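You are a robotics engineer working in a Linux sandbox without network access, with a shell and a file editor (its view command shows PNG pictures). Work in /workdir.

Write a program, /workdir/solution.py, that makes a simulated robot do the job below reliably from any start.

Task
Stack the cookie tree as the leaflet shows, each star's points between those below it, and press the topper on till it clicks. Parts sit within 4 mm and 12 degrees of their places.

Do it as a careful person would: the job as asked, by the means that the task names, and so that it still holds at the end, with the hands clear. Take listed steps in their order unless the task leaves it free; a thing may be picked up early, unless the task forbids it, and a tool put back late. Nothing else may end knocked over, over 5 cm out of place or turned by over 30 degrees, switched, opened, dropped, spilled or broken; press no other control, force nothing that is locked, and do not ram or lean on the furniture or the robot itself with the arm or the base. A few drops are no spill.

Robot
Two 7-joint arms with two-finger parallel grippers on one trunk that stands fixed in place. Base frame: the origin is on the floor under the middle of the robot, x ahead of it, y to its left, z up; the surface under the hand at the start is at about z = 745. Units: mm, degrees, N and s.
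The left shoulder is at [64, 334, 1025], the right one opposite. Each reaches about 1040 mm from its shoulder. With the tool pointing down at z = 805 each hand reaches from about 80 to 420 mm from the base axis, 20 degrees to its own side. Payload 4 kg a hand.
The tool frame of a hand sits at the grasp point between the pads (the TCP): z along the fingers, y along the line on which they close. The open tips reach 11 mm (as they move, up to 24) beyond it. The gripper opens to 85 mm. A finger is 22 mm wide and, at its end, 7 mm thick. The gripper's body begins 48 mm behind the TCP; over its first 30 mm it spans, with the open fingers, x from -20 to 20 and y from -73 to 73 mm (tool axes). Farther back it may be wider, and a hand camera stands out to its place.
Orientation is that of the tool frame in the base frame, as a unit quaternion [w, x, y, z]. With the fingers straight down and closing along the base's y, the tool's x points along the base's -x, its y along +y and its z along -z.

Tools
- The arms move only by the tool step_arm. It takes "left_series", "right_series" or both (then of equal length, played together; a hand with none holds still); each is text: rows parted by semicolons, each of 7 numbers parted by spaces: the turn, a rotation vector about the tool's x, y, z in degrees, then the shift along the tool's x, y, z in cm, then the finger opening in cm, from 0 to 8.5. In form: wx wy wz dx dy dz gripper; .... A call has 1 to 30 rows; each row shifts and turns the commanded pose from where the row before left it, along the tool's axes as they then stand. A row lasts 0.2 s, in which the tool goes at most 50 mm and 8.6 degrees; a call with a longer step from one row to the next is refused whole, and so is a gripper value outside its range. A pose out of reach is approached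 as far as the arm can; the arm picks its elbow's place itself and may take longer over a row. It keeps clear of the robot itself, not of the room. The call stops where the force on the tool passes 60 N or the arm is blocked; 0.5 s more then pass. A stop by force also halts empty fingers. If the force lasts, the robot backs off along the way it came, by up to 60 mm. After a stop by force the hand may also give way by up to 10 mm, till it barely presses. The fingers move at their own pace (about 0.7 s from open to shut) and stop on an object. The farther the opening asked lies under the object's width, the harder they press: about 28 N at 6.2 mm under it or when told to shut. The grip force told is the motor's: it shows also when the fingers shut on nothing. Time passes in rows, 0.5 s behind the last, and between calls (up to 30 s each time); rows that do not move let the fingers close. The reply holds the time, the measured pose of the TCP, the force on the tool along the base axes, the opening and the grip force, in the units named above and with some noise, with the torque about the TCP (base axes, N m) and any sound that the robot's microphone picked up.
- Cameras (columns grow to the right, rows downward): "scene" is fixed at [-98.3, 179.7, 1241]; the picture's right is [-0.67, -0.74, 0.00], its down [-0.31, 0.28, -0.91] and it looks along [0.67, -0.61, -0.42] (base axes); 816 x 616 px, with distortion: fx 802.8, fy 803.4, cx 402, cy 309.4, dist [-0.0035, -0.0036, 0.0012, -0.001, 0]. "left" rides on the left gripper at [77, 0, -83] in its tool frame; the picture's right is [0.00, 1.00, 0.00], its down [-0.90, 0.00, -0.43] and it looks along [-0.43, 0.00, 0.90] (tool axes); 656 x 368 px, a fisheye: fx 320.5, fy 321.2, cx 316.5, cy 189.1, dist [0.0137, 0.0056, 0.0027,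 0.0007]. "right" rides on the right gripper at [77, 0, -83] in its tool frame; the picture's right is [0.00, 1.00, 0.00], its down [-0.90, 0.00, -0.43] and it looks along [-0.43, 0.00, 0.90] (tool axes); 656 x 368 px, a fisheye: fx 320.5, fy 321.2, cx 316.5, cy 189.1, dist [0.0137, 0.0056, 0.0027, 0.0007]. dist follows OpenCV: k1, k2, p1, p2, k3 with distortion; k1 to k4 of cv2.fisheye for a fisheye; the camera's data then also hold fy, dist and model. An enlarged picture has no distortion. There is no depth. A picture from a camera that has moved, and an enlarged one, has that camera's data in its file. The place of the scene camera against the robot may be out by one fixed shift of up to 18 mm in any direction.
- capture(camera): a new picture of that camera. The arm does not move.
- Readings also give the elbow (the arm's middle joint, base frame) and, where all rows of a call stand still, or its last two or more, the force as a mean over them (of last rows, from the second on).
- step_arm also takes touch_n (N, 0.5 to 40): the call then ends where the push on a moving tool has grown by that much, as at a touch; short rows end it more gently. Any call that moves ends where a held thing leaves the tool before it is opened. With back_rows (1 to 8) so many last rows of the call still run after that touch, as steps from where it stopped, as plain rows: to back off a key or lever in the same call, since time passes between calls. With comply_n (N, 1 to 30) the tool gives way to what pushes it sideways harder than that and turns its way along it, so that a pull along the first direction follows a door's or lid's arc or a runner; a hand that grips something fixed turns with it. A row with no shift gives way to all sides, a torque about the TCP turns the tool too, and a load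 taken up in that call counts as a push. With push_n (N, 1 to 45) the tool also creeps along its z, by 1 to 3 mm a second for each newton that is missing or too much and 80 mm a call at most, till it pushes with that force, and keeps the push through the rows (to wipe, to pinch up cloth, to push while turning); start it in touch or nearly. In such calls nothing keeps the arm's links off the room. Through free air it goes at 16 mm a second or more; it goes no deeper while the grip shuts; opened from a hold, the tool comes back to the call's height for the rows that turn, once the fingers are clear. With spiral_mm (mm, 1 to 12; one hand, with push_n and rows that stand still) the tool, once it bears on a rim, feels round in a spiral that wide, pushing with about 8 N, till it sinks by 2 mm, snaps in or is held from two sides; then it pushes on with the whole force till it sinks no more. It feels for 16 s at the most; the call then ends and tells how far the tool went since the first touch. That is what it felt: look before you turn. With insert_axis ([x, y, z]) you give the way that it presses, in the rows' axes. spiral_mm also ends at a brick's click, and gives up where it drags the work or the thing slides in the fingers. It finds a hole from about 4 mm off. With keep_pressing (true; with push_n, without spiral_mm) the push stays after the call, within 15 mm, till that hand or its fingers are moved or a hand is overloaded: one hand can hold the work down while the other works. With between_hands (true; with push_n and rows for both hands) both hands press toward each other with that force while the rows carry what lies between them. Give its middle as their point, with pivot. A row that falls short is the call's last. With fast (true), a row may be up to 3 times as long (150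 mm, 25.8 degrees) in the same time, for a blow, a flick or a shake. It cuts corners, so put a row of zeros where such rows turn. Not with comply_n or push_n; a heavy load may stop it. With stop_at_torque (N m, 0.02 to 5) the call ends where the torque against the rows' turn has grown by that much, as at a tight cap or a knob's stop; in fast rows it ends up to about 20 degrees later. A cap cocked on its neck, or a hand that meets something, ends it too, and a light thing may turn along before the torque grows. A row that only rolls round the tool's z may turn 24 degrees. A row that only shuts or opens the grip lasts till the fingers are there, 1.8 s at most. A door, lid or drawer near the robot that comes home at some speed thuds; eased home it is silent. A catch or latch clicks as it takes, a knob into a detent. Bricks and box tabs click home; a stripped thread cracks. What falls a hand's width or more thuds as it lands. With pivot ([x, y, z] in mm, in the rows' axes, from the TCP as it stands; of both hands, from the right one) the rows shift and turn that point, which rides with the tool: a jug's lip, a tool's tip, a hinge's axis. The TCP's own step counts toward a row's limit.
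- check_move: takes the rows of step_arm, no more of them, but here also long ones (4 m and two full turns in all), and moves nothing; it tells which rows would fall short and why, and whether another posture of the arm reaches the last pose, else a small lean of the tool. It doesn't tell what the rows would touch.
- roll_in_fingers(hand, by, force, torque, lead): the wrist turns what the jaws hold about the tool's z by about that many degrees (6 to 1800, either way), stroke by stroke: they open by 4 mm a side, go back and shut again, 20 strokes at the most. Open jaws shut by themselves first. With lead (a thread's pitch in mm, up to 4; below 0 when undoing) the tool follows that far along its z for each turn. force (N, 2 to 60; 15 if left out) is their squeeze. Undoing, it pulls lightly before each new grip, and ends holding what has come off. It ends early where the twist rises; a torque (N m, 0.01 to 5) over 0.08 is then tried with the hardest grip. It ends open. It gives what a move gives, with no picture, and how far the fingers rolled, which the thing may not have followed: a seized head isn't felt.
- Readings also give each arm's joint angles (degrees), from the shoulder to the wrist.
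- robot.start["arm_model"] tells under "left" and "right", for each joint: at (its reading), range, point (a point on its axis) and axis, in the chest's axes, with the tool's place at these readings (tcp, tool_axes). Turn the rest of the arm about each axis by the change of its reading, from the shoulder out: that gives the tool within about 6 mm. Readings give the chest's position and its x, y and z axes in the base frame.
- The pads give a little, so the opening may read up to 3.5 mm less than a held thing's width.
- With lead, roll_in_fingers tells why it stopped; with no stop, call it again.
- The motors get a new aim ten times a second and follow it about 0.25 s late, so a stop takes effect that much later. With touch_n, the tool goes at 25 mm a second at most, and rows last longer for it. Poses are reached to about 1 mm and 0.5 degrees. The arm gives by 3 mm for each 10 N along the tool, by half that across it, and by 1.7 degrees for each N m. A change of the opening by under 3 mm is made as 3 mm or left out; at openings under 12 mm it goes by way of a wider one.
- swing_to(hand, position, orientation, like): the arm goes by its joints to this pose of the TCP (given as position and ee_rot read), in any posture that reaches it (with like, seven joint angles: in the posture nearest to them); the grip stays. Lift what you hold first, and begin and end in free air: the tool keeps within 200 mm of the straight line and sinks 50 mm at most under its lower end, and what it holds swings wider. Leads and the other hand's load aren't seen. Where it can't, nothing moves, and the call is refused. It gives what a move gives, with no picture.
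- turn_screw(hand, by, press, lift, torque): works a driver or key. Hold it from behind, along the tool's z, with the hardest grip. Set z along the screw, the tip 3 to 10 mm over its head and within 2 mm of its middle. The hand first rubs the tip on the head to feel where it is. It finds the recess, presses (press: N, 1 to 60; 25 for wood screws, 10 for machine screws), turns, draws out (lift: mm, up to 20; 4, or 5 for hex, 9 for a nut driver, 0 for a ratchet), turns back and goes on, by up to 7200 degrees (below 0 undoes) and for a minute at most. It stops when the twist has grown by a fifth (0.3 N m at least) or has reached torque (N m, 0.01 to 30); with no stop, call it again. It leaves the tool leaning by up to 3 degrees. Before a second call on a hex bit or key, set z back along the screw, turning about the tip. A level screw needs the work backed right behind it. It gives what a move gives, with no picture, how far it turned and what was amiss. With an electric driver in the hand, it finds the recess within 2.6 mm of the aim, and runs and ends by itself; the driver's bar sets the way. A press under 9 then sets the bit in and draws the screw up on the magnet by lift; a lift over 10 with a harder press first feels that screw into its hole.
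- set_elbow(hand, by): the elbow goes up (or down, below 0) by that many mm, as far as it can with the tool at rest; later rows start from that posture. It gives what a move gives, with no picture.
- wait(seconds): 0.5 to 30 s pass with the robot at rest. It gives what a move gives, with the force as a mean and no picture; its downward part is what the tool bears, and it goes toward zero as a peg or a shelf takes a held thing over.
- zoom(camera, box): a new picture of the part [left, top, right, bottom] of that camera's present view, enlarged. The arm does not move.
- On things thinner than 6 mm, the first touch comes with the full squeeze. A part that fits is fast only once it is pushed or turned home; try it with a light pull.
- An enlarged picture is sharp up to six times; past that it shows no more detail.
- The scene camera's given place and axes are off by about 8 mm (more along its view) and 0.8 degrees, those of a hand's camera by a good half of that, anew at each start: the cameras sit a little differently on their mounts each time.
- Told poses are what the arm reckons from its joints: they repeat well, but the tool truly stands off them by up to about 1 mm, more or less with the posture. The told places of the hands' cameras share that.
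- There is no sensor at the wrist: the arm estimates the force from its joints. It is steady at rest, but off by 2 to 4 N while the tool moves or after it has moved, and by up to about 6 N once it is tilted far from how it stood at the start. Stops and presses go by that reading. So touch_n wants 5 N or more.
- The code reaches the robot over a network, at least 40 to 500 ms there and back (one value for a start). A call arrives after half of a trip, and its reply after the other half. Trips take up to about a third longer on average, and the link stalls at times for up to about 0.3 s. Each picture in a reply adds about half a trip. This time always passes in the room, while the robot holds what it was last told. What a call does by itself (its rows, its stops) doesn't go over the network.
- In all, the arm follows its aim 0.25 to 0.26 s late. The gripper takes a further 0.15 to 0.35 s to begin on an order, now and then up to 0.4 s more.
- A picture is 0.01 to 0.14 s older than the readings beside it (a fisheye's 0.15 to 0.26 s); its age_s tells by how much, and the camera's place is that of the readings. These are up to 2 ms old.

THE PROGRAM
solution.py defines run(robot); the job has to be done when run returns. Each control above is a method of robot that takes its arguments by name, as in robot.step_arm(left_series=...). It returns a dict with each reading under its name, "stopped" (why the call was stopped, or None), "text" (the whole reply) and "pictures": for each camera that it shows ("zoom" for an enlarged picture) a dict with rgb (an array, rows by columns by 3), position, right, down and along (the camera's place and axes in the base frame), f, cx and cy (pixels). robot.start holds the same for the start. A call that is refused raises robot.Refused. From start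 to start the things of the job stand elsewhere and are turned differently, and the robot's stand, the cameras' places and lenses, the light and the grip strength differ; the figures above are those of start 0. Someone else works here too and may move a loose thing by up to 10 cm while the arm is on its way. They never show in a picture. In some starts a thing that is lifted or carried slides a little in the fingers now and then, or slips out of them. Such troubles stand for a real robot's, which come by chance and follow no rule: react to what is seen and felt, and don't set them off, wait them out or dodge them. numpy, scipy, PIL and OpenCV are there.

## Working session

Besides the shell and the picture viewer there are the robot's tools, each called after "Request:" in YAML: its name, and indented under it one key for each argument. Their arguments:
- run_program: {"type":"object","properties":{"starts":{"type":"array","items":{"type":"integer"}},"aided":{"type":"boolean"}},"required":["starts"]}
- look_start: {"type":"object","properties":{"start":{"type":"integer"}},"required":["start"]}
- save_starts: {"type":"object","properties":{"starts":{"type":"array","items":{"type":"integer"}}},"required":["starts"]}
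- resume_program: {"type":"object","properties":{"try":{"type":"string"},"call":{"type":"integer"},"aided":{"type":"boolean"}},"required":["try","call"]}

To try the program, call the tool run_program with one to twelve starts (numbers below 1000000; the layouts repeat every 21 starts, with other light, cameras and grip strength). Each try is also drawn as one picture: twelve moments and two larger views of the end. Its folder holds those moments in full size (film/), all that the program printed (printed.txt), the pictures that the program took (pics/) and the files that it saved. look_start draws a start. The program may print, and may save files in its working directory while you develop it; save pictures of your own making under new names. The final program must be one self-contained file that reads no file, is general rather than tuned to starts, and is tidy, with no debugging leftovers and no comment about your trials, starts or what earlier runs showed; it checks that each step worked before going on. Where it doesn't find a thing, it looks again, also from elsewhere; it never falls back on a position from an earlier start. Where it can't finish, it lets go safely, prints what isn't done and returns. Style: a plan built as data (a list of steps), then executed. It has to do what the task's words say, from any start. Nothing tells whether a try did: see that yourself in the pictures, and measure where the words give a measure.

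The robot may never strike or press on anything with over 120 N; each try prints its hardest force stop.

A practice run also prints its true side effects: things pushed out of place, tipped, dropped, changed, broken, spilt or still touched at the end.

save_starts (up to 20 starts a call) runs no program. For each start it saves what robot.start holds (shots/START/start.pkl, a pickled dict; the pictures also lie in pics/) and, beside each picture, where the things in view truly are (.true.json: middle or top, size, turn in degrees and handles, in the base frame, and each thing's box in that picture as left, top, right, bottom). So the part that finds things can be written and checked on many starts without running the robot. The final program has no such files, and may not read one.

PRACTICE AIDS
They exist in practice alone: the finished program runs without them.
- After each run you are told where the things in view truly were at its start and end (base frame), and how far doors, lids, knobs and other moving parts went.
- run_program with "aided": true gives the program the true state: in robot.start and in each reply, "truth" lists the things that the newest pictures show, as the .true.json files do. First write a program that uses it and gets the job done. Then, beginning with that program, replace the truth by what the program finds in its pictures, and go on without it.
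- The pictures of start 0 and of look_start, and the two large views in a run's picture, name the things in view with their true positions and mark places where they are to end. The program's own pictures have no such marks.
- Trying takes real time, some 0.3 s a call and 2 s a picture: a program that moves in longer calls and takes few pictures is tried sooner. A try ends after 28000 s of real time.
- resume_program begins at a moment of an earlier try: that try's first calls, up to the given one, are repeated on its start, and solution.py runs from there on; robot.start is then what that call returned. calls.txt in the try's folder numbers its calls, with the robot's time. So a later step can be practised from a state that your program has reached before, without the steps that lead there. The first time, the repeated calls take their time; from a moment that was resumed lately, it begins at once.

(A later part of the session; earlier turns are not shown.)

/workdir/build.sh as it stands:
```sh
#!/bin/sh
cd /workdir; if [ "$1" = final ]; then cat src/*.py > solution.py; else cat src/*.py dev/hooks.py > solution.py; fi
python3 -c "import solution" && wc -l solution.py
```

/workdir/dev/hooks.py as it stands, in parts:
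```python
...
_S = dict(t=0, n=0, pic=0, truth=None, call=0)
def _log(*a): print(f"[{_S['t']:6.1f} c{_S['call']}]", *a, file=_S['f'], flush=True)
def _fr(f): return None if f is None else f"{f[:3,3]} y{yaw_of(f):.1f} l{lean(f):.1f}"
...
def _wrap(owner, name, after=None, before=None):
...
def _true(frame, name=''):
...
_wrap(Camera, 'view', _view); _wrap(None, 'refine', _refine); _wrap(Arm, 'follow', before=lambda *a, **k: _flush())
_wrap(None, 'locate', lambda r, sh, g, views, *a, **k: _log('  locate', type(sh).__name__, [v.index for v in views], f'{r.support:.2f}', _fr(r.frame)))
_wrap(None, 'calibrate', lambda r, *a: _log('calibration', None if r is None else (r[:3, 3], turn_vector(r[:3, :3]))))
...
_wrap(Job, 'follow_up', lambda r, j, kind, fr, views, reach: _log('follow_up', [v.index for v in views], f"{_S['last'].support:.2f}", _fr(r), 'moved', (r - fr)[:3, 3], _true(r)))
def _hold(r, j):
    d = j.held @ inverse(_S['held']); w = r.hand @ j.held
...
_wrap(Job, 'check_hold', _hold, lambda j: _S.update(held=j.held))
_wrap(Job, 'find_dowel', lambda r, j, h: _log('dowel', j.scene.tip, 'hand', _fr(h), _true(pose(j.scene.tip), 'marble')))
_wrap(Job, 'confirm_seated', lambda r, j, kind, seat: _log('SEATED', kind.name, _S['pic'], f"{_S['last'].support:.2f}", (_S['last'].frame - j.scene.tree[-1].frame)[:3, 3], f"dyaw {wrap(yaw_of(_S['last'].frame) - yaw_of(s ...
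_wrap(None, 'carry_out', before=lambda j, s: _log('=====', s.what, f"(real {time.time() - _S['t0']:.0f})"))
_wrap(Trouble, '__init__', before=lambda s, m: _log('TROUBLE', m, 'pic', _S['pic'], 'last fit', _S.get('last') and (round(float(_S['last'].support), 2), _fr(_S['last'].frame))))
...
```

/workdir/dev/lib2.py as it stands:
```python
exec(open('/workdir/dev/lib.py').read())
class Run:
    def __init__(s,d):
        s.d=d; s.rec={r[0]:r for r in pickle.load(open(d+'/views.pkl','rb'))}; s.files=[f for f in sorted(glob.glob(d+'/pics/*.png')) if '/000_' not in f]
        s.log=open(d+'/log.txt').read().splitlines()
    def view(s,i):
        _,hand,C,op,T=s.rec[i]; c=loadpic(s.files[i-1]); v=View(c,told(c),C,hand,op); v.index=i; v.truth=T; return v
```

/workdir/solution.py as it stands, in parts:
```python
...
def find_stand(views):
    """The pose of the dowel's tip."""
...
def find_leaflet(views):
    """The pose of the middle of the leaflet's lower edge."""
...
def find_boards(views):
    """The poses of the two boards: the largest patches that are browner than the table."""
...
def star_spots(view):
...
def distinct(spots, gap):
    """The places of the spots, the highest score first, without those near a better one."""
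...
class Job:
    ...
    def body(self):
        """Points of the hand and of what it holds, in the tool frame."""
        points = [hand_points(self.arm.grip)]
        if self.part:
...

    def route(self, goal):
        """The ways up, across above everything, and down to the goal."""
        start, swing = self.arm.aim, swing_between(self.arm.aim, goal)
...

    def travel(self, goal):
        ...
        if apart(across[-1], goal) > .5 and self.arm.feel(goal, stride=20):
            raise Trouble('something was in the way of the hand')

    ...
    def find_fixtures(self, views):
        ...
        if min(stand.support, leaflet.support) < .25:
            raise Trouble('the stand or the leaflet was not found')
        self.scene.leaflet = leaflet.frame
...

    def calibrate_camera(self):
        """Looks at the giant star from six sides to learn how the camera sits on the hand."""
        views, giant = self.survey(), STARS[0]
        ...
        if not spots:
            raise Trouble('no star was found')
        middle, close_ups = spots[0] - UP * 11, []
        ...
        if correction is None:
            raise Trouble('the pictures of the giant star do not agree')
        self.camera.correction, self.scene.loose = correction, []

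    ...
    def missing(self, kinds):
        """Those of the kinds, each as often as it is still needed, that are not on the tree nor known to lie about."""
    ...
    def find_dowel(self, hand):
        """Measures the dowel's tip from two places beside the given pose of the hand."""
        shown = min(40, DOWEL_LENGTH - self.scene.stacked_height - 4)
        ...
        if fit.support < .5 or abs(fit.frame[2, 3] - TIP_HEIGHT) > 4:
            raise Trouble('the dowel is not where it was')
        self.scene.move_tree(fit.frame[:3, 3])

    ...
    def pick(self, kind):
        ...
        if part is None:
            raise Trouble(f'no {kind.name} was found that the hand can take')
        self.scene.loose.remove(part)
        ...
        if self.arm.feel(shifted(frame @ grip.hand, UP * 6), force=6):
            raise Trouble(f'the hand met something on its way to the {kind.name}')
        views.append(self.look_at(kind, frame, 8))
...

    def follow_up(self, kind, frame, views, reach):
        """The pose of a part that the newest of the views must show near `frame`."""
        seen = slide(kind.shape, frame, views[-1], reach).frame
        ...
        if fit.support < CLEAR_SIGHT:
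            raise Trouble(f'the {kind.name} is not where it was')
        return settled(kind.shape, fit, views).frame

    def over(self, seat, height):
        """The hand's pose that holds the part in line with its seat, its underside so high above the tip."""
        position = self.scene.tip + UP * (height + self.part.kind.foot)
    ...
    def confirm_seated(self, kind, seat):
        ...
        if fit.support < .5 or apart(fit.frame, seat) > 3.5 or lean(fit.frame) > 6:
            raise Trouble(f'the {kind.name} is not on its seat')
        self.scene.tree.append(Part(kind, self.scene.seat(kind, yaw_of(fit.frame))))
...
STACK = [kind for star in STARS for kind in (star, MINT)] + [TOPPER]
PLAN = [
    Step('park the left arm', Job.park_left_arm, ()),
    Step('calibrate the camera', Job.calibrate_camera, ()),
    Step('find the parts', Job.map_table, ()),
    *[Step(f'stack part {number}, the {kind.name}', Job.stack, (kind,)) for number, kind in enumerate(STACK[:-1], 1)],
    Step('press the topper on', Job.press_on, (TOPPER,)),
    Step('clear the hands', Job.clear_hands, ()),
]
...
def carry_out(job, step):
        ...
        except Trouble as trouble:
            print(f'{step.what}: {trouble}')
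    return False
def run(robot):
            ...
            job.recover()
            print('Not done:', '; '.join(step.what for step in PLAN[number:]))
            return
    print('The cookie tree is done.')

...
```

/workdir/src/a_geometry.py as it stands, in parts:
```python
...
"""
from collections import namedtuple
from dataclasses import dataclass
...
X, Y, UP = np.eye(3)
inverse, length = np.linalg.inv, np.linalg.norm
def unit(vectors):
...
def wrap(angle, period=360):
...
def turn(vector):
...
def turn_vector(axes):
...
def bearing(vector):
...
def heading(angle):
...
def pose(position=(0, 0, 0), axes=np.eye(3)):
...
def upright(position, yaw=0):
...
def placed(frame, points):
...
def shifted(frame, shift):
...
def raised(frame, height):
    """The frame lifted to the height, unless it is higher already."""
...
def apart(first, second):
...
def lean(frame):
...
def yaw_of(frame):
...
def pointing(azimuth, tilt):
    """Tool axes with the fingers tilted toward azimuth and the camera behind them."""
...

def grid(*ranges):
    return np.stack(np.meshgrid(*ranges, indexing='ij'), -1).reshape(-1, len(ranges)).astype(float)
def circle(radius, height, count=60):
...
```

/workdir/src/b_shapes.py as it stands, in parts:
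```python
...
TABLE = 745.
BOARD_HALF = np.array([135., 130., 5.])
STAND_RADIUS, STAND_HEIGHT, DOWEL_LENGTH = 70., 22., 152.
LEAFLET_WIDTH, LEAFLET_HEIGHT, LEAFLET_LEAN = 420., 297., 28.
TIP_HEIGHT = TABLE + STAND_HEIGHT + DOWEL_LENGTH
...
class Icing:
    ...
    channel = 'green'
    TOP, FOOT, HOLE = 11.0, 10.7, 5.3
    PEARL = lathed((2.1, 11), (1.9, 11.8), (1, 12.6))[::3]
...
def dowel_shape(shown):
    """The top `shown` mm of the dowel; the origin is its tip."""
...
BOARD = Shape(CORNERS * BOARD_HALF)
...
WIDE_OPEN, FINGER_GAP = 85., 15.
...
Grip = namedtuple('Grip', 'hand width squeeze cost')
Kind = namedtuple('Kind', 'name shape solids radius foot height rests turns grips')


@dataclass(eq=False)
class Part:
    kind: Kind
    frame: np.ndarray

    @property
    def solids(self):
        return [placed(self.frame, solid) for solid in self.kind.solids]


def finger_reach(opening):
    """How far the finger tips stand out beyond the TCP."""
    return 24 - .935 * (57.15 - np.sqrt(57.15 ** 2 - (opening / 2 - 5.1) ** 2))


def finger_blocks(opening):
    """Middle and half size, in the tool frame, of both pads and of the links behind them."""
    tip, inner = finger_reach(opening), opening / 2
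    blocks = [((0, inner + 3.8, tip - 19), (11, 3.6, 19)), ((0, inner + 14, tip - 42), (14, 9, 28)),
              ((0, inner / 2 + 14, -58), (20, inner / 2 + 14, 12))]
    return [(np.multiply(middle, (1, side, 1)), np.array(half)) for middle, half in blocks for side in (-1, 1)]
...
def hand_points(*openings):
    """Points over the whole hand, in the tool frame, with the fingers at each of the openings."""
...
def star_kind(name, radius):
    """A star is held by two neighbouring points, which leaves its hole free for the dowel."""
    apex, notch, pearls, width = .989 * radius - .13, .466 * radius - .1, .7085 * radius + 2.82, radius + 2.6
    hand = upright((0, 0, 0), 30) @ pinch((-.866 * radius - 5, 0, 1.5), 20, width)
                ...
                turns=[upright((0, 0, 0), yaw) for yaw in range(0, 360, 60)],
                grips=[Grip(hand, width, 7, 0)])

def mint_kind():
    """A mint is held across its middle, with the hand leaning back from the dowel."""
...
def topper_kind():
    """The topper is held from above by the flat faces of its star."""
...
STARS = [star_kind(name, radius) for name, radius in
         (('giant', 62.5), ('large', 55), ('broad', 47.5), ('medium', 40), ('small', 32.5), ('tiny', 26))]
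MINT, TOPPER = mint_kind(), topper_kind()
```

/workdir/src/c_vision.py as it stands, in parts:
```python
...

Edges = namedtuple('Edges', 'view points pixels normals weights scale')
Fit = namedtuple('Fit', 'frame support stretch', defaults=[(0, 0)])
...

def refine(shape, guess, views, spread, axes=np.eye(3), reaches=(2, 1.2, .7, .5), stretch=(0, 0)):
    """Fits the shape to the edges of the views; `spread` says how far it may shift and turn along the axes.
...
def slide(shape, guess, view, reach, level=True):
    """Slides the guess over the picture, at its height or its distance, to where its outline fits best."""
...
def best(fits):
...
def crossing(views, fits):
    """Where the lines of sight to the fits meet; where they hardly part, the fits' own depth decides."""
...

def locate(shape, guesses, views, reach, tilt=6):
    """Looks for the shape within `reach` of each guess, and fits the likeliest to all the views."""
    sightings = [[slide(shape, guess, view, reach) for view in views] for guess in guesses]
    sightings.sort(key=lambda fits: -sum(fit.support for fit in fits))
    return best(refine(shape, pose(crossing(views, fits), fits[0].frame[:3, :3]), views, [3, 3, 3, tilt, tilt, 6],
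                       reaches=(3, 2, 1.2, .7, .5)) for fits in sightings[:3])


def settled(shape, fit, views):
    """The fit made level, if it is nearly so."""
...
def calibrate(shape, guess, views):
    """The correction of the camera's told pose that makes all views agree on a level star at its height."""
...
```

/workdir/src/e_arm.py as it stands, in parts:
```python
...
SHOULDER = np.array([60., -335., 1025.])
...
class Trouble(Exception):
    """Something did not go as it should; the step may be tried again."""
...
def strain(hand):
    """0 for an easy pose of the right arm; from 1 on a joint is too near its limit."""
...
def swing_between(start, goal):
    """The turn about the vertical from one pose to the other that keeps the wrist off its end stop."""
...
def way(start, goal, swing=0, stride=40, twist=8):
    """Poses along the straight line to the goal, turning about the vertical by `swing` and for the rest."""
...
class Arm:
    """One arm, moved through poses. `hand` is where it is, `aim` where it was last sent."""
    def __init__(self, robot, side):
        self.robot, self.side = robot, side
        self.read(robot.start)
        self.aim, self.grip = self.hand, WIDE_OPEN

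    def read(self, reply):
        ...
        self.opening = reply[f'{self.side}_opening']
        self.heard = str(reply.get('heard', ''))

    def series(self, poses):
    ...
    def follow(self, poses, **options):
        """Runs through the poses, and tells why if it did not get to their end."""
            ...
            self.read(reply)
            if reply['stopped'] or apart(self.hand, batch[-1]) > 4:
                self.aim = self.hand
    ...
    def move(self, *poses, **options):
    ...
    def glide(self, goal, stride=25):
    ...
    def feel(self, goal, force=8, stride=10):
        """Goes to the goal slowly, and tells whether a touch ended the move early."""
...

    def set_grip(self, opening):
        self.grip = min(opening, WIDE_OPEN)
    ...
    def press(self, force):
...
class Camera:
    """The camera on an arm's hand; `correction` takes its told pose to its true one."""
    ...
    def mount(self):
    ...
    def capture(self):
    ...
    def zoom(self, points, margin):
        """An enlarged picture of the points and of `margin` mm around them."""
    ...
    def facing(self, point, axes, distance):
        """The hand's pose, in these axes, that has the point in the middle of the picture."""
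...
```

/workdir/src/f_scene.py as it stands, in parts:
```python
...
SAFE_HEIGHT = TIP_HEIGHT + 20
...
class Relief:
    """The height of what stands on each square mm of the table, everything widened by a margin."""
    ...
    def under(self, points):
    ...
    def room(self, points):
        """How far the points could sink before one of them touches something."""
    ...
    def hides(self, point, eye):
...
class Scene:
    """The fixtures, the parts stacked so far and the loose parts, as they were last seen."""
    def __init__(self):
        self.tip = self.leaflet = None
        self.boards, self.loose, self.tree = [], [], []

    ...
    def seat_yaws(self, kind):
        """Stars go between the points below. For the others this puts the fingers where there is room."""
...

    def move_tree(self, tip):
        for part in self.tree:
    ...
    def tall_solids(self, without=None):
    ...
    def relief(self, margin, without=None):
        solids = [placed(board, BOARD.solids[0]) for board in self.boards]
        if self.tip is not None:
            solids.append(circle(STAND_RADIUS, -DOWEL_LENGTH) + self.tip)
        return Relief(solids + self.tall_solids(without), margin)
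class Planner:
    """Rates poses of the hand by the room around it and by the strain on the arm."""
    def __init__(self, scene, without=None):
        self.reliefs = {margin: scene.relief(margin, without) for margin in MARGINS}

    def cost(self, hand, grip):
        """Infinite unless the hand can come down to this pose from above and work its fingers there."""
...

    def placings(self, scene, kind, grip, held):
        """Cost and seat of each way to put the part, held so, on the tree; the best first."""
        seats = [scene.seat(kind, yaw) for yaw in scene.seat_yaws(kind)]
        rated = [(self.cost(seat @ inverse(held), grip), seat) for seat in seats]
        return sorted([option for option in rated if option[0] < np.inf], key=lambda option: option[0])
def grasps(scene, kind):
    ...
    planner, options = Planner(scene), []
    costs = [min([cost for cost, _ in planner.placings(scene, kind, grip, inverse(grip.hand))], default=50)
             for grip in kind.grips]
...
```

View /workdir/pics/a.png

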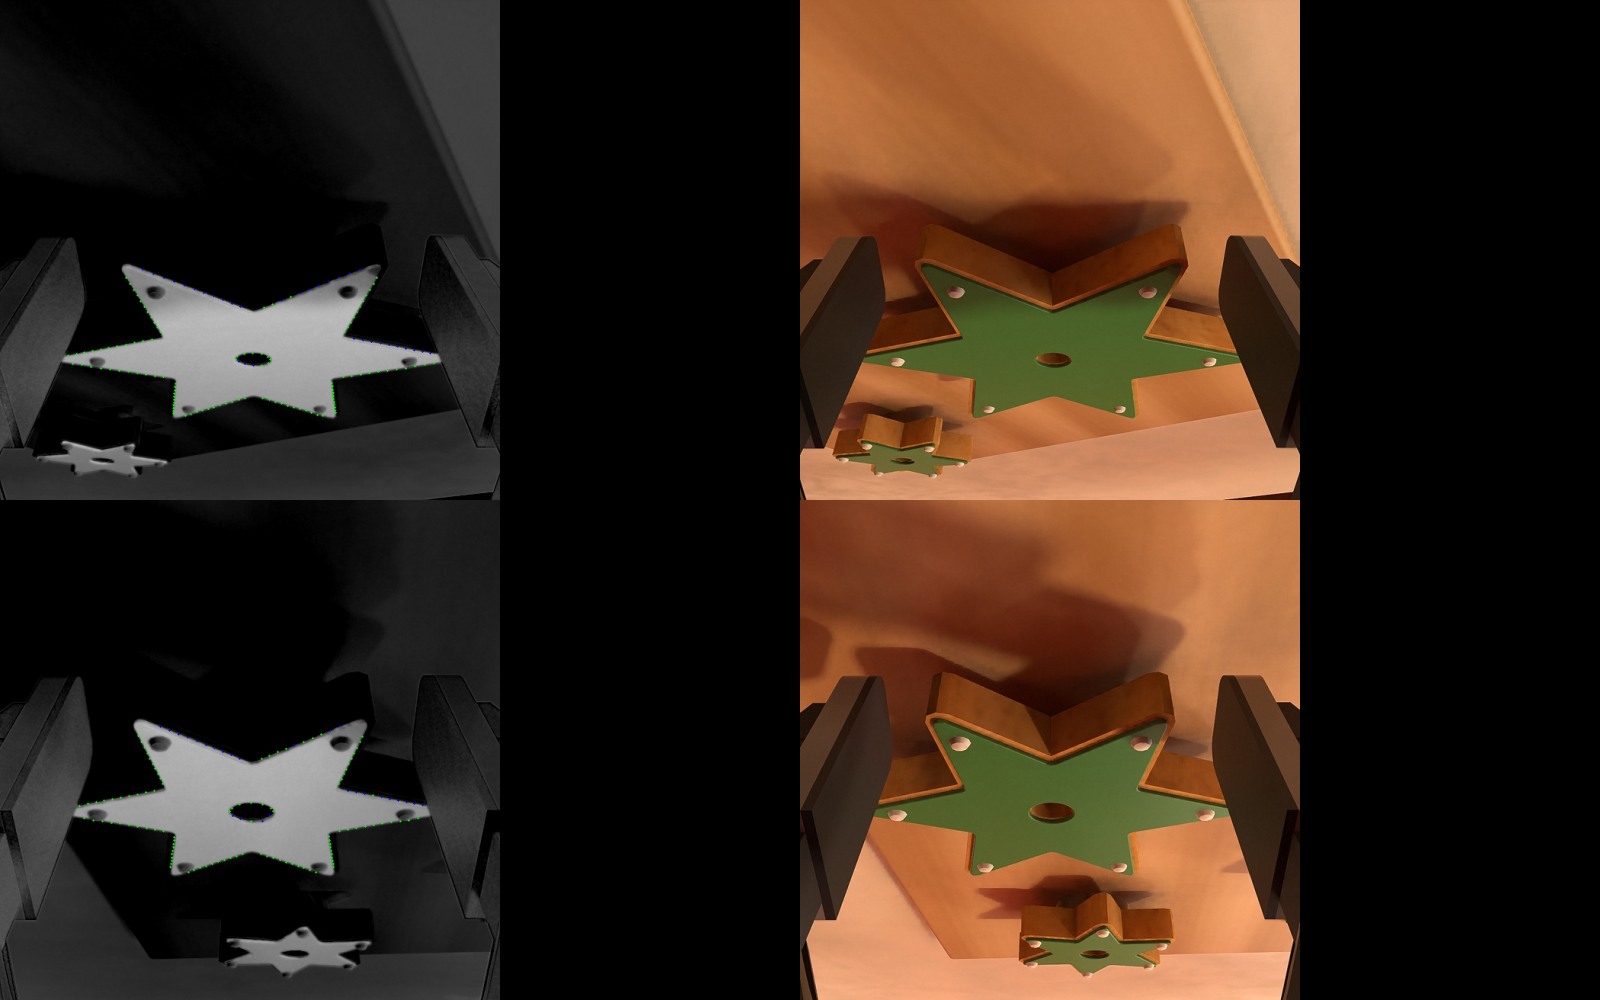

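```bash
cd /workdir && sed -i 's/TOP, FOOT, HOLE = 11.0, 10.7, 5.3/TOP, FOOT, HOLE = 11.0, 10.15, 5.2/; s/\.989 \* radius - \.13, \.466 \* radius - \.1, /.989 * radius - .42, .466 * radius - .24, /' src/b_shapes.py && python3 dev/t21.py && python3 dev/t17.py && python3 dev/t18.py
```

```text
giant star 3.9 0.6 [('1.00', '-0.03', '0.14'), ('1.00', '-0.08', '0.13'), ('1.00', '-0.19', '0.16'), ('1.00', '-0.01', '0.08')]
giant star 4.1 0.6 [('0.99', '-0.03', '0.17'), ('0.99', '-0.04', '0.09'), ('0.99', '-0.06', '0.31'), ('1.00', '-0.02', '0.07')]
broad star 5.0 0.6 [('0.99', '-0.08', '0.11'), ('0.99', '-0.15', '0.09'), ('0.99', '-0.14', '0.13'), ('1.00', '-0.00', '0.11')]
broad star 5.3 0.6 [('0.99', '-0.11', '0.14'), ('0.99', '-0.08', '0.06'), ('0.99', '-0.11', '0.15'), ('1.00', '-0.02', '0.04')]
tiny star 7.9 0.6 [('1.00', '-0.04', '0.08'), ('1.00', '0.00', '0.09'), ('1.00', '-0.22', '0.09'), ('1.00', '-0.01', '0.11')]
tiny star 8.6 0.6 [('0.99', '0.07', '0.11'), ('0.99', '0.01', '0.12'), ('0.99', '-0.05', '0.13'), ('1.00', '-0.02', '0.04')]
giant insp (np.float64(760.9), array([61.48, 28.87, 47.16])) [61.46 28.86 47.14]
giant pick (np.float64(761.2), array([61.3 , 28.8 , 47.04])) [61.38 28.84 47.08]
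giant insp (np.float64(761.8), array([61.06, 28.72, 47.01])) [61.24 28.77 47.11]
giant pick (np.float64(761.5), array([60.96, 28.62, 47.01])) [61.07 28.69 47.06]
giant pick (np.float64(760.6), array([61.42, 28.83, 47.15])) [61.36 28.8  47.11]
large insp (np.float64(760.7), array([54.32, 25.52, 41.91])) [54.18 25.49 41.83]
large pick (np.float64(761.0), array([53.89, 25.35, 41.76])) [53.89 25.35 41.77]
large insp (np.float64(760.6), array([53.95, 25.37, 41.88])) [53.84 25.33 41.8 ]
broad insp (np.float64(760.4), array([46.81, 21.98, 36.59])) [46.76 21.97 36.5 ]
broad pick (np.float64(761.1), array([46.41, 21.74, 36.39])) [46.46 21.76 36.42]
broad insp (np.float64(761.5), array([46.46, 21.82, 36.49])) [46.58 21.9  36.58]
broad pick (np.float64(761.1), array([46.43, 21.75, 36.41])) [46.47 21.78 36.44]
medium insp (np.float64(762.2), array([38.77, 18.21, 30.96])) [38.8  18.22 30.99]
medium insp (np.float64(761.5), array([38.77, 18.27, 31.16])) [38.99 18.32 31.2 ]
small insp (np.float64(760.4), array([31.7 , 14.91, 25.94])) [31.71 14.92 25.9 ]
small insp (np.float64(760.1), array([31.68, 14.9 , 25.94])) [31.67 14.89 25.87]
tiny insp (np.float64(757.8), array([25.36, 11.96, 21.51])) [25.3  11.94 21.49]
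tiny insp (np.float64(761.7), array([24.85, 11.72, 21.18])) [24.95 11.77 21.25]
tiny pick (np.float64(760.7), array([25.21, 11.89, 21.29])) [25.17 11.87 21.27]
giant star 80.3 23.3 0.88 [-0.3   0.35] [ 0.01 -0.   -0.  ] free [ 0.05 -0.01 -0.01] 0.1 760.7
giant star 67.3 3.4 0.89 [-0.25  0.33] [ 0.02 -0.06 -0.  ] free [ 0.03 -0.01 -0.01] 0.1 760.7
giant star 63.2 -2.9 0.62 [ 2.08 -4.72] [0.34 0.05 0.  ] free [ 1.02 -0.07 -0.24] 0.6 760.7
giant star 80.0 22.9 0.88 [-0.13 -0.38] [ 0.2   0.18 -0.  ] free [ 0.04 -0.01 -0.01] 0.1 760.7
broad star 65.1 29.9 0.92 [-0.42  0.45] [ 0.12  0.04 -0.  ] free [ 0.05 -0.01 -0.02] 0.0 761.0
broad star 52.1 4.0 0.92 [-0.45  0.39] [ 0.07 -0.08 -0.  ] free [ 0.06 -0.   -0.03] 0.0 761.0
broad star 48.7 -2.8 0.92 [-0.36 -2.05] [ 0.26  0.06 -0.  ] free [ 0.11 -0.01 -0.05] 0.1 761.0
broad star 65.7 31.1 0.93 [-0.42  0.14] [ 0.24  0.06 -0.  ] free [ 0.04 -0.   -0.02] 0.0 761.0
tiny star 43.7 52.8 0.95 [-0.16  0.32] [ 0.02  0.12 -0.  ] free [ 0.02 -0.04 -0.01] 0.2 760.7
tiny star 30.7 7.3 0.94 [-0.05  0.33] [0.16 0.27 0.  ] free [ 0.07 -0.03 -0.04] 0.2 760.7
tiny star 27.9 -2.4 0.90 [ 0.27 -2.62] [-0.07 -0.12  0.  ] free [ 0.17 -0.07 -0.08] 0.4 760.7
tiny star 43.7 52.8 0.95 [-0.01 -0.08] [-0.11 -0.14 -0.  ] free [ 0.05 -0.04 -0.03] 0.2 760.7
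mint 40.3 61.2 0.94 [-0.78  0.42] [ 0.04 -0.17 -0.  ] free [-0.09  0.01  0.01] 0.4 750.9
mint 27.6 10.4 0.97 [-0.42  0.43] [ 0.03 -0.07 -0.  ] free [ 0.1  -0.   -0.03] 0.1 750.9
mint 25.1 0.4 0.97 [-0.28  0.26] [ 0.25  0.23 -0.  ] free [ 0.13 -0.01 -0.04] 0.1 750.9
mint 40.0 60.0 0.94 [-0.62  0.5 ] [ 0.13  0.15 -0.  ] free [-0.04  0.    0.  ] 0.4 750.9
```

```bash
cd /workdir && python3 - <<'E'
def sub(f,*pairs):
    s=open(f).read()
    for a,b in pairs:
        assert s.count(a)==1,(f,a,s.count(a))
        s=s.replace(a,b)
    open(f,'w').write(s)
sub('src/a_geometry.py',("from collections import namedtuple","from collections import Counter, namedtuple"),
("STAND_RADIUS, STAND_HEIGHT","RISER_RADIUS, RISER_HEIGHT = 14., 6.\nSTAND_RADIUS, STAND_HEIGHT") if False else ("def grid(","def grid("))
sub('src/b_shapes.py',
("STAND_RADIUS, STAND_HEIGHT, DOWEL_LENGTH = 70., 22., 152.","RISER_RADIUS, RISER_HEIGHT = 14., 6.\nSTAND_RADIUS, STAND_HEIGHT, DOWEL_LENGTH = 70., 22., 152."),
("""Kind = namedtuple('Kind', 'name shape solids radius foot height rests turns grips')

""",'''

@dataclass(eq=False)
class Kind:
    name: str
    shape: object
    solids: list
    radius: float
    foot: float      # height of the origin above the underside
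    height: float    # what it adds to the tree
    rests: list      # ways in which it may lie on a spot
    turns: list      # turns that leave it looking the same
    grips: list
    give: float = 0  # per cent by which the grip narrows it

'''),
("grips=[Grip(hand, width, 7, 0)])","grips=[Grip(hand, width, 7, 0)], give=2.4)"),
('''        return [placed(self.frame, solid) for solid in self.kind.solids]
''','''        return [placed(self.frame, solid) for solid in self.kind.solids]

    @property
    def bottom(self):
        return np.vstack(self.solids)[:, 2].min()


@dataclass(eq=False)
class Hold(Part):
    """A part in the fingers: its frame is in the tool's axes, and `stretch` is how the grip deforms it."""
    grip: Grip
    stretch: tuple
'''))
sub('src/c_vision.py',
('''def locate(shape, guesses, views, reach, tilt=6):
    """Looks for the shape within `reach` of each guess, and fits the likeliest to all the views."""
    sightings = [[slide(shape, guess, view, reach) for view in views] for guess in guesses]
    sightings.sort(key=lambda fits: -sum(fit.support for fit in fits))
    return best(refine(shape, pose(crossing(views, fits), fits[0].frame[:3, :3]), views, [3, 3, 3, tilt, tilt, 6],
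                       reaches=(3, 2, 1.2, .7, .5)) for fits in sightings[:3])
''','''def candidates(shape, guesses, views, reach, tilt=6):
    """Looks for the shape within `reach` of each guess; fits the first and the likeliest to all the views."""
    first, *others = [[slide(shape, guess, view, reach) for view in views] for guess in guesses]
    others.sort(key=lambda fits: -sum(fit.support for fit in fits))
    return [refine(shape, pose(crossing(views, fits), fits[0].frame[:3, :3]), views, [3, 3, 3, tilt, tilt, 6], reaches=FAR)
            for fits in (first, *others[:3])]


def locate(shape, guesses, views, reach, tilt=6):
    return best(candidates(shape, guesses, views, reach, tilt))
'''),
("reaches=(2, 1.2, .7, .5), stretch","reaches=NEAR, stretch"),
("Edges = namedtuple(","NEAR, FAR = (2, 1.2, .7, .5), (3, 2, 1.2, .7, .5)\n\nEdges = namedtuple("))
sub('src/e_arm.py',
("        self.read(robot.start)\n","        self.sounds = ''\n        self.read(robot.start)\n"),
("        self.heard = str(reply.get('heard', ''))\n","        self.sounds += str(reply.get('heard') or '')\n"),
("apart(self.hand, batch[-1]) > 4","apart(self.hand, batch[-1]) > 7"),
('''    def set_grip(''','''    def home_in(self, goal):
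        """A short move whose remaining error the next move makes up for in full."""
        self.glide(goal, stride=4)
        self.aim = self.hand

    def set_grip('''))
sub('src/f_scene.py',
("self.boards, self.loose, self.tree = [], [], []","self.boards, self.risers, self.loose, self.tree = [], [], [], []"),
('''        solids = [placed(board, BOARD.solids[0]) for board in self.boards]
''','''        solids = [placed(board, BOARD.solids[0]) for board in self.boards]
        solids += [circle(RISER_RADIUS, 0, 16) + top for top in self.risers]
'''),
('''    def move_tree(''','''    def missing(self):
        """The kinds of which a part is neither on the tree nor known to lie about."""
        return list(Counter(STACK) - Counter(part.kind for part in self.tree + self.loose))

    def add(self, part):
        """Notes a loose part, and the riser that it must lie on if it is a star clear of its board."""
        if all(apart(part.frame, other.frame) > 11 for other in self.loose + self.tree):
            if part.kind in STARS and lean(part.frame) < 1 and abs(self.relief(1).room(part.frame[None, :3, 3]) - RISER_HEIGHT) < 3.5:
                self.risers.append(np.append(part.frame[:2, 3], TABLE + 2 * BOARD_HALF[2] + RISER_HEIGHT))
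            self.loose.append(part)

    def move_tree('''),
('''    def placings(self, scene, kind, grip, held):
        """Cost and seat of each way to put the part, held so, on the tree; the best first."""
        seats = [scene.seat(kind, yaw) for yaw in scene.seat_yaws(kind)]
''','''    def placings(self, kind, grip, held):
        """Cost and seat of each way to put the part, held so, on the tree; the best first."""
        seats = [self.scene.seat(kind, yaw) for yaw in self.scene.seat_yaws(kind)]
'''),
("        self.reliefs = {margin","        self.scene, self.reliefs = scene, {margin"),
("planner.placings(scene, kind, grip","planner.placings(kind, grip"))
sub('src/b_shapes.py',("MINT, TOPPER = mint_kind(), topper_kind()\n","MINT, TOPPER = mint_kind(), topper_kind()\nSTACK = [kind for star in STARS for kind in (star, MINT)] + [TOPPER]\n"))
E
cat > src/g_job.py <<'E'
# ---------------------------------------------------------------- the job

PARKED = pose((350, 330, 1100), pointing(0, 0))
SURVEY = [pose(position, pointing(azimuth, tilt)) for position, azimuth, tilt in (
    ((370, -450, 1020), 5, 0), ((370, -790, 1020), 0, 0), ((580, -760, 1040), 0, 18),
    ((610, -450, 1040), 10, 15), ((590, -110, 1040), 35, 15), ((380, -120, 1020), 50, 0))]
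CALIBRATION = [(40, (0, 0, 130)), (40, (10, 55, 70)), (40, (10, -55, 70)), (40, (50, 0, 70)),
               (130, (20, 0, 80)), (220, (20, 0, 80))]
FINDERS = [(star_spots, STARS, 45), (topper_spots, [TOPPER], 35), (mint_spots, [MINT], 18)]
CLEAR_SIGHT, FAIR_SIGHT = .6, .45


class Job:
    def __init__(self, robot):
        self.left, self.arm = Arm(robot, 'left'), Arm(robot, 'right')
        self.camera, self.scene = Camera(self.arm), Scene()
        self.hold = self.overview = None
        self.surveys, self.clicked = 0, False

    # ---- getting about

    def body(self):
        """Points of the hand and of what it holds, in the tool frame."""
        return np.vstack([hand_points(self.arm.grip), *(self.hold.solids if self.hold else [])])

    def route(self, goal):
        """The ways up, across above everything, and down to the goal."""
        start, swing = self.arm.aim, swing_between(self.arm.aim, goal)
        relief, body = self.scene.relief(15), self.body()
        floor = TABLE if apart(start, goal) < 130 and abs(swing) < 15 else SAFE_HEIGHT
        height = -np.inf
        for step in [start, *way(start, goal, swing, stride=15, twist=5)]:
            points = placed(step, body)
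            height = max(height, step[2, 3] - min(relief.room(points) - 10, points[:, 2].min() - floor))
        above, beyond = raised(start, height), raised(goal, height)
        stride, twist = (25, 6) if self.hold else (40, 8)
        return way(start, above, stride=stride), way(above, beyond, swing, stride, twist), way(beyond, goal)

    def travel(self, goal):
        up, across, _ = self.route(goal)
        self.arm.move(*up, up[-1], *across)
        if apart(across[-1], goal) > .5 and self.arm.feel(goal, stride=20):
            raise Trouble('something was in the way of the hand')

    def can_reach(self, goal):
        return self.arm.reaches([step for leg in self.route(goal) for step in leg])

    def rise(self):
        lowest = placed(self.arm.aim, self.body())[:, 2].min()
        self.arm.follow(way(self.arm.aim, shifted(self.arm.aim, UP * max(0, SAFE_HEIGHT + 20 - lowest)), stride=12))

    def park_left_arm(self):
        above = raised(self.left.aim, 1060)
        self.left.move(*way(self.left.aim, above), *way(above, PARKED))

    # ---- finding the things

    def survey(self):
        """Wide pictures of the whole table, each time from slightly other places; they show the fixtures."""
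        offset = heading(130 * self.surveys) * min(self.surveys, 1) * 25
        self.surveys += 1
        views = []
        for hand in SURVEY:
            self.travel(shifted(hand, offset))
            views.append(self.camera.capture())
        self.find_fixtures(views)
        return views

    def find_fixtures(self, views):
        scene, stand, leaflet = self.scene, find_stand(views), find_leaflet(views)
        if scene.tip is None and min(stand.support, leaflet.support) < .25:
            raise Trouble('the stand or the leaflet was not found')
        if leaflet.support >= .25:
            scene.leaflet = leaflet.frame
        if stand.support >= .25 and not (scene.tree and apart(stand.frame, pose(scene.tip)) < 12):
            scene.move_tree(stand.frame[:3, 3])
        scene.boards = [board.frame for board in find_boards(views) if board.support > .25]

    def calibrate_camera(self):
        """Looks at the giant star from six sides to learn how the camera sits on the hand."""
        views, giant = self.survey(), STARS[0]
        spots = distinct([spot for view in views for spot in star_spots(view)], 45)
        if not spots:
            raise Trouble('no star was found')
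        middle, close_ups = spots[0] - UP * 11, []
        self.scene.loose = [Part(giant, pose(middle))]
        for azimuth, offset in CALIBRATION:
            azimuth += bearing(middle - SHOULDER)
            hand = pose(placed(upright(middle + UP * 5, azimuth), offset), pointing(azimuth, 0))
            self.travel(shifted(hand, UP * max(0, 15 - self.scene.relief(30).room(placed(hand, self.body())))))
            close_ups.append(self.camera.zoom(middle + circle(giant.radius, 11, 12), 18))
        self.scene.loose = []
        rough = locate(giant.shape, [shifted(rest, middle) for rest in giant.rests], close_ups[:1], 25, tilt=2).frame
        correction = calibrate(giant.shape, upright([*rough[:2, 3], middle[2]], yaw_of(rough)), close_ups)
        if correction is None:
            raise Trouble('the pictures of the giant star do not agree')
        self.camera.correction, self.overview = correction, views
        for view in views:
            view.camera = view.told @ correction
        self.find_fixtures(views)

    def vantage(self, point):
        """A pose of the hand above everything that shows the point well; after each survey another one."""
        relief, body, options = self.scene.relief(45), self.body(), []
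        for azimuth, tilt in grid(range(20, 350, 25), (0, 15, 30)):
            hand = self.camera.facing(point, pointing(azimuth + bearing(point - SHOULDER), tilt), 100)
            sight = placed(hand, self.camera.mount[:3, 3]) - point
            hand = shifted(hand, sight * max(.9, (SAFE_HEIGHT + 1 - placed(hand, body)[:, 2].min()) / sight[2]))
            eye = placed(hand, self.camera.mount[:3, 3])
            effort = max(strain(shifted(hand, hand[:3, 1] * side)) for side in (-35, 35))
            if effort < 1 and relief.room(placed(hand, body)) > 15:
                hidden = relief.hides(point + unit(eye - point) * 70, eye)
                novelty = np.cos(np.radians(azimuth - 110 * self.surveys)) * (self.surveys > 1)
                options.append((effort + tilt / 30 + abs(swing_between(self.arm.aim, hand)) / 150 + 5 * hidden - novelty, hand))
        return min(options, key=lambda option: option[0], default=(0, None))[1]

    def inspect(self, ground, kinds):
        """Looks closely at a spot from two places, and gives the part that lies on it if it is of one of the kinds."""
        middle, size = ground + UP * (22 if TOPPER in kinds else 9), max(kind.radius for kind in kinds)
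        hand, views = self.vantage(middle), []
        if hand is None:
            return None
        for place in sorted((shifted(hand, hand[:3, 1] * side) for side in (-35, 35)), key=lambda place: apart(place, self.arm.aim)):
            self.travel(place)
            views.append(self.camera.zoom(middle + circle(size, 0, 12), 22))
        found = [(fit, kind) for kind in kinds
                 for fit in candidates(kind.shape, [shifted(rest, ground) for rest in kind.rests], views, 22)
                 if fit.support > CLEAR_SIGHT and TABLE - 3.5 < Part(kind, fit.frame).bottom < ground[2] + 20]
        if not found:
            return None
        fit, kind = max(found, key=lambda pair: pair[0].support)
        return Part(kind, settled(kind.shape, fit, views).frame)

    def map_table(self):
        """Finds all loose parts. Those that still show where they were need no second look."""
        scene, views = self.scene, self.overview or self.survey()
        known, scene.loose, self.overview = scene.loose, [], None
        for spots_in, kinds, gap in FINDERS:
            cover = Relief(scene.tall_solids() + [circle(5, 4, 8) + top for top in scene.risers], 3)
            spots = [(score * (.1 if cover.hides(point, view.eye) else 1), point) for view in views for score, point in spots_in(view)]
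            for point in distinct(spots, gap)[:len(kinds) + 4 + 5 * (MINT in kinds)]:
                wanted = [kind for kind in kinds if kind in scene.missing()]
                if not wanted:
                    break
                still = [part for part in known if part.kind in wanted and length((part.frame[:3, 3] - point)[:2]) < 9]
                part = still[0] if still else self.inspect(np.append(point[:2], scene.relief(1).under(point[None])), wanted)
                if part:
                    scene.add(part)

    def find_parts(self):
        for _ in range(2):
            if self.scene.missing():
                self.map_table()

    def find_again(self, level):
        """Looks for the part of this level on the dowel, where it may have slid down, and then on the table."""
        scene, kind = self.scene, STACK[level]
        seat = scene.seat(kind, 0)
        part = self.inspect(seat[:3, 3] - UP * kind.foot, [kind]) if kind in scene.missing() else None
        if part is None or apart(part.frame, seat) > 5 or lean(part.frame) > 8:
            self.map_table()
        elif kind is MINT or self.clicked or kind in STARS and abs(wrap(yaw_of(part.frame) - scene.seat_yaws(kind)[0], 60)) < 5:
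            scene.tree.append(Part(kind, scene.seat(kind, yaw_of(part.frame))))
        else:
            scene.loose.append(part)

    def look_at(self, kind, frame, margin):
        return self.camera.zoom(placed(frame, np.vstack(kind.solids)), margin)

    def follow_up(self, kind, frame, views, reach):
        """The pose of a part that the newest of the views must show near `frame`."""
        seen = slide(kind.shape, frame, views[-1], reach).frame
        fit = refine(kind.shape, seen, views, [2, 2, 1.5, 2, 2, 4], reaches=FAR)
        if fit.support < CLEAR_SIGHT:
            raise Trouble(f'the {kind.name} is not where it was')
        return settled(kind.shape, fit, views).frame

    def find_dowel(self, hand):
        """Measures the dowel's tip from two places beside the given pose of the hand."""
        shown = min(40, DOWEL_LENGTH - self.scene.stacked_height - 4)
        views = []
        for side in (-35, 35):
            self.travel(shifted(hand, hand[:3, 1] * side))
            views.append(self.camera.zoom(self.scene.tip - np.outer([0, shown], UP), 16))
        fit = locate(dowel_shape(shown), [pose(self.scene.tip)], views, 14, tilt=.2)
        tip = fit.frame[:3, 3]
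        if fit.support < FAIR_SIGHT or abs(tip[2] - TIP_HEIGHT) > 4:
            raise Trouble('the dowel is not where it was')
        sight = tip - (views[0].eye + views[1].eye) / 2
        self.scene.move_tree(tip + sight / sight[2] * (TIP_HEIGHT - tip[2]) / 2)

    # ---- taking a part

    def pick(self, kind):
        part, frame, grip = next((option for option in grasps(self.scene, kind)[:12]
                                  if self.can_reach(option[1] @ option[2].hand)), (None,) * 3)
        if part is None:
            raise Trouble(f'no {kind.name} was found that the hand can take')
        self.arm.grip = min(grip.width + FINGER_GAP, WIDE_OPEN)
        hand, relief = frame @ grip.hand, self.scene.relief(15)
        self.scene.loose.remove(part)
        self.travel(max((shifted(hand, UP * 80 + hand[:3, 1] * side) for side in (-30, 30, 0)),
                        key=lambda place: min(relief.room(placed(place, self.body())), 20) - strain(place) + apart(place, hand)))
        views = [self.look_at(kind, frame, 14)]
        frame = self.follow_up(kind, frame, views, 10)
        self.arm.glide(shifted(frame @ grip.hand, UP * 80))
        if self.arm.feel(shifted(frame @ grip.hand, UP * 6), force=6):
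            raise Trouble(f'the hand met something on its way to the {kind.name}')
        views.append(self.look_at(kind, frame, 8))
        frame = self.follow_up(kind, frame, views, 4)
        self.arm.feel(frame @ grip.hand, force=6, stride=3)
        self.arm.set_grip(grip.width - grip.squeeze)
        self.hold = Hold(kind, inverse(self.arm.hand) @ frame, grip, (0, -kind.give))
        if lean(frame) < 1:
            self.gauge(frame)
        self.arm.glide(shifted(self.arm.aim, UP * 20), stride=7)
        self.check_hold()

    def gauge(self, frame):
        """Learns how large the gripped part looks while it still lies at a known height."""
        hold = self.hold
        view = self.look_at(hold.kind, frame, 8)
        fit = refine(hold.kind.shape, frame, [view], [2, 2, .01, .01, .01, 3, .5, .5], turn(UP * yaw_of(view.hand)), FAR, hold.stretch)
        if fit.support > CLEAR_SIGHT and length(np.subtract(fit.stretch, hold.stretch)) < 1.8:
            hold.frame, hold.stretch = inverse(view.hand) @ fit.frame, fit.stretch

    def check_hold(self):
        """Measures how the part sits in the fingers now, and gives its pose."""
        hold, shape = self.hold, self.hold.kind.shape
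        view = self.look_at(hold.kind, self.arm.hand @ hold.frame, 12)
        axes = view.hand[:3, :3]
        fit = refine(shape, view.hand @ hold.frame, [view], [1, 1, 1, 1, 1.5, 1], axes, NEAR, hold.stretch)
        if fit.support < .75:
            pivoted = [view.hand @ hold.grip.pivot(angle) @ hold.frame for angle in range(-40, 41, 5)]
            slid = sorted((slide(shape, guess, view, 10, level=False) for guess in pivoted), key=lambda fit: -fit.support)
            other = best(refine(shape, guess.frame, [view], [6, 2, 6, 2, 6, 2], axes, FAR, hold.stretch) for guess in slid[:4])
            fit = other if other.support > fit.support + .05 else fit
        if abs(self.arm.opening - hold.grip.width) > 4.5:
            self.hold = None
            raise Trouble(f'the {hold.kind.name} is not in the fingers')
        if fit.support < FAIR_SIGHT:
            raise Trouble(f'the {hold.kind.name} has moved too far in the fingers')
        hold.frame = inverse(view.hand) @ fit.frame
        return fit.frame

    # ---- putting it on the tree

    def over(self, seat, height):
        """The hand's pose that holds the part in line with its seat, its underside so high above the tip."""
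        position = self.scene.tip + UP * (height + self.hold.kind.foot)
        return pose(position, seat[:3, :3]) @ inverse(self.hold.frame)

    def height_of(self, frame):
        return frame[2, 3] - self.hold.kind.foot - self.scene.tip[2]

    def put_on_dowel(self, lower):
        """Lines the part up over the dowel and has it lowered, afresh if it shifts or catches. Gives its seat."""
        hold = self.hold
        for _ in range(4):
            placings = Planner(self.scene).placings(hold.kind, hold.grip, hold.frame)
            seat = next((seat for _, seat in placings if self.can_reach(self.over(seat, 60))), None)
            if seat is None:
                raise Trouble(f'the {hold.kind.name} cannot go on the dowel as it is held')
            self.find_dowel(self.over(seat, 60))
            if self.line_up(seat) and lower(seat):
                return seat
            self.rise()
            self.check_hold()
        raise Trouble(f'the {hold.kind.name} does not go down the dowel')

    def line_up(self, seat):
        """Brings the part to just above the tip, and tells whether there is still room for the hand below."""
        self.check_hold()
        self.arm.glide(self.over(seat, 18))
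        self.arm.home_in(self.over(seat, 10))
        self.check_hold()
        self.arm.home_in(self.over(seat, 3))
        return Planner(self.scene).cost(seat @ inverse(self.hold.frame), self.hold.grip) < np.inf

    def thread(self, seat):
        """Lowers the part down the dowel in stages, and tells whether it got to its seat."""
        bottom = self.scene.stacked_height + .5 - DOWEL_LENGTH
        for height in [*np.linspace(-13, bottom, int((-13 - bottom) / 60) + 2), bottom]:
            self.arm.feel(self.over(seat, height), force=6, stride=4)
            now = self.check_hold()
            if self.height_of(now) < bottom + 2 and lean(now) < 8:
                return True
            if self.height_of(now) > -10 or lean(now) > 6:
                return False
        return False

    def press_home(self, seat):
        """Presses the topper on, and tells whether it clicked or, failing that, withstands a light pull."""
        self.arm.sounds = ''
        self.arm.feel(self.over(seat, -16), force=6, stride=2)
        now = self.check_hold()
        if self.height_of(now) > -9 or lean(now) > 6:
            return False
        for force in (24, 32):
            if not self.clicked:
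                self.arm.press(force)
                self.clicked = 'snap' in self.arm.sounds or 'click' in self.arm.sounds
        self.clicked = self.clicked or self.arm.feel(shifted(self.arm.aim, UP * 5), force=5, stride=1)
        return self.clicked

    def release(self):
        self.arm.set_grip(self.hold.grip.width + FINGER_GAP)
        self.hold = None
        self.arm.glide(shifted(self.arm.aim, UP * 12 - self.arm.aim[:3, 2] * 25), stride=10)

    def confirm_seated(self, kind, yaw):
        seat = self.scene.seat(kind, yaw)
        view = self.look_at(kind, seat, 10)
        fit = refine(kind.shape, slide(kind.shape, seat, view, 3).frame, [view], [1, 1, 1, 1, 1, 5])
        askew = kind in STARS and abs(wrap(yaw_of(fit.frame) - yaw)) > 5
        if fit.support < FAIR_SIGHT or apart(fit.frame, seat) > 4 or lean(fit.frame) > 6 or askew:
            raise Trouble(f'the {kind.name} is not on its seat')
        self.scene.tree.append(Part(kind, self.scene.seat(kind, yaw_of(fit.frame))))

    def stack(self, level):
        kind = STACK[level]
        if len(self.scene.tree) == level:
            self.pick(kind)
            seat = self.put_on_dowel(self.press_home if kind is TOPPER else self.thread)
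            self.release()
            self.confirm_seated(kind, yaw_of(seat))

    # ---- after trouble

    def set_down(self):
        """Lays what the hand holds on a free patch of the table, as level as the hand can hold it."""
        hold, body = self.hold, self.body()
        axis = hold.frame[:3, 2] * (-1 if hold.kind is MINT and hold.frame[2, 2] > 0 else 1)
        tilt = np.clip(np.degrees(np.arctan2(-axis[0], -axis[2])), -35, 40)
        spots = grid(range(400, 720, 30), range(-900, -50, 30), [TABLE])
        planner, options = Planner(self.scene), []
        for spot in spots[self.scene.relief(int(hold.kind.radius) + 25).under(spots) <= TABLE]:
            for azimuth in (30, 80, 130):
                axes = pointing(azimuth + bearing(spot - SHOULDER), tilt)
                hand = pose(spot - axes @ hold.frame[:3, 3], axes)
                hand = shifted(hand, UP * (TABLE + 1 - placed(hand, body)[:, 2].min()))
                options.append((planner.cost(hand, hold.grip) + apart(hand, self.arm.aim) / 200, hand))
        options.sort(key=lambda option: option[0])
        hand = next((hand for cost, hand in options[:12] if cost < np.inf and self.can_reach(hand)), None)
        if hand is None:
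            raise Trouble(f'there is no room to lay the {hold.kind.name} down')
        self.travel(shifted(hand, UP * 30))
        self.arm.feel(hand, force=6, stride=4)
        self.release()

    def free_hand(self):
        """Brings the hand, empty and open, above everything."""
        if self.hold and (self.clicked or abs(self.arm.opening - self.hold.grip.width) > 4.5):
            self.release()
        self.rise()
        if self.hold:
            self.set_down()
            self.rise()
        self.arm.set_grip(WIDE_OPEN)

    def clear_hands(self):
        self.free_hand()
        self.travel(SURVEY[0])


# ---------------------------------------------------------------- the plan

Step = namedtuple('Step', 'what action arguments before_retry', defaults=[(), None])

PLAN = [
    Step('park the left arm', Job.park_left_arm),
    Step('calibrate the camera', Job.calibrate_camera),
    Step('find the parts', Job.find_parts),
    *[Step(f'put on part {level + 1}, the {kind.name}', Job.stack, (level,), Job.find_again) for level, kind in enumerate(STACK)],
    Step('clear the hands', Job.clear_hands),
]
TRIES = 6


def carry_out(job, step, troubles):
    for attempt in range(TRIES):
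        try:
            if attempt:
                job.free_hand()
                if step.before_retry:
                    step.before_retry(job, *step.arguments)
            step.action(job, *step.arguments)
            return True
        except troubles as trouble:
            print(f'{step.what}: {trouble}')
    return False


def run(robot):
    job, troubles = Job(robot), (Trouble, robot.Refused)
    for number, step in enumerate(PLAN):
        if not carry_out(job, step, troubles):
            carry_out(job, PLAN[-1], troubles)
            print('Not done:', '; '.join(step.what for step in PLAN[number:-1]))
            return
    print('The cookie tree is done.')
E
python3 - <<'E'
s=open('/workdir/src/g_job.py').read()
s=s.replace("pivoted = [view.hand @ hold.grip.pivot(angle) @ hold.frame for angle in range(-40, 41, 5)]","pads = pose(UP * (finger_reach(hold.grip.width) - 8))\n            pivoted = [view.hand @ pads @ pose(axes=turn(Y * angle)) @ inverse(pads) @ hold.frame for angle in range(-40, 41, 5)]")
open('/workdir/src/g_job.py','w').write(s)
s=open('/workdir/dev/hooks.py').read()
a=s.index("def _hold(r, j):"); b=s.index("_wrap(Job, 'find_dowel'")
s=s[:a]+'''def _hold(w, j):
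    d = j.hold.frame @ inverse(_S['held'])
    _log('hold', _S['pic'], f"{_S['last'].support:.2f}", 'ch', (j.hold.frame - _S['held'])[:3, 3], turn_vector(d[:3, :3]), 'tip', w[:3, 3] - j.scene.tip, f'y{yaw_of(w):.1f} l{lean(w):.1f}', _true(w))
_wrap(Job, 'check_hold', _hold, lambda j: _S.update(held=j.hold.frame))
_wrap(Job, 'gauge', lambda r, j, f: _log('gauge', _S['pic'], f"{_S['last'].support:.2f}", np.array(_S['last'].stretch), (_S['last'].frame - f)[:3, 3], 'vs plan', (j.hold.frame - inverse(j.hold.grip.hand))[:3, 3]))
_wrap(Arm, 'home_in', lambda r, a, g: _log('  home_in', placed(a.hand, [-25, 0, 40]) - placed(g, [-25, 0, 40])))
_wrap(Job, 'set_down', before=lambda j: _log('SET DOWN'))
'''+s[b:]
s=s.replace("_wrap(None, 'locate', lambda r, sh, g, views, *a, **k: _log('  locate', type(sh).__name__, [v.index for v in views], f'{r.support:.2f}', _fr(r.frame)))","_wrap(None, 'candidates', lambda r, sh, g, views, *a, **k: _log('  locate', type(sh).__name__, [v.index for v in views], [round(float(f.support), 2) for f in r], _fr(best(r).frame)))")
s=s.replace("lambda j, s: _log('====='","lambda j, s, t: _log('====='").replace("lambda r, j, kind, seat: _log('SEATED'","lambda r, j, kind, yaw: _log('SEATED'").replace("yaw_of(_S['last'].frame) - yaw_of(seat)","yaw_of(_S['last'].frame) - yaw")
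s=s.replace("_log('dowel', j.scene.tip,","_log('dowel', f\"{_S['last'].support:.2f} z{_S['last'].frame[2,3]:.1f}\", j.scene.tip,")
open('/workdir/dev/hooks.py','w').write(s)
E
./build.sh; python3 -m pyflakes solution.py 2>&1 | head
```

```text
1502 solution.py
python3.13: No module named pyflakes
```

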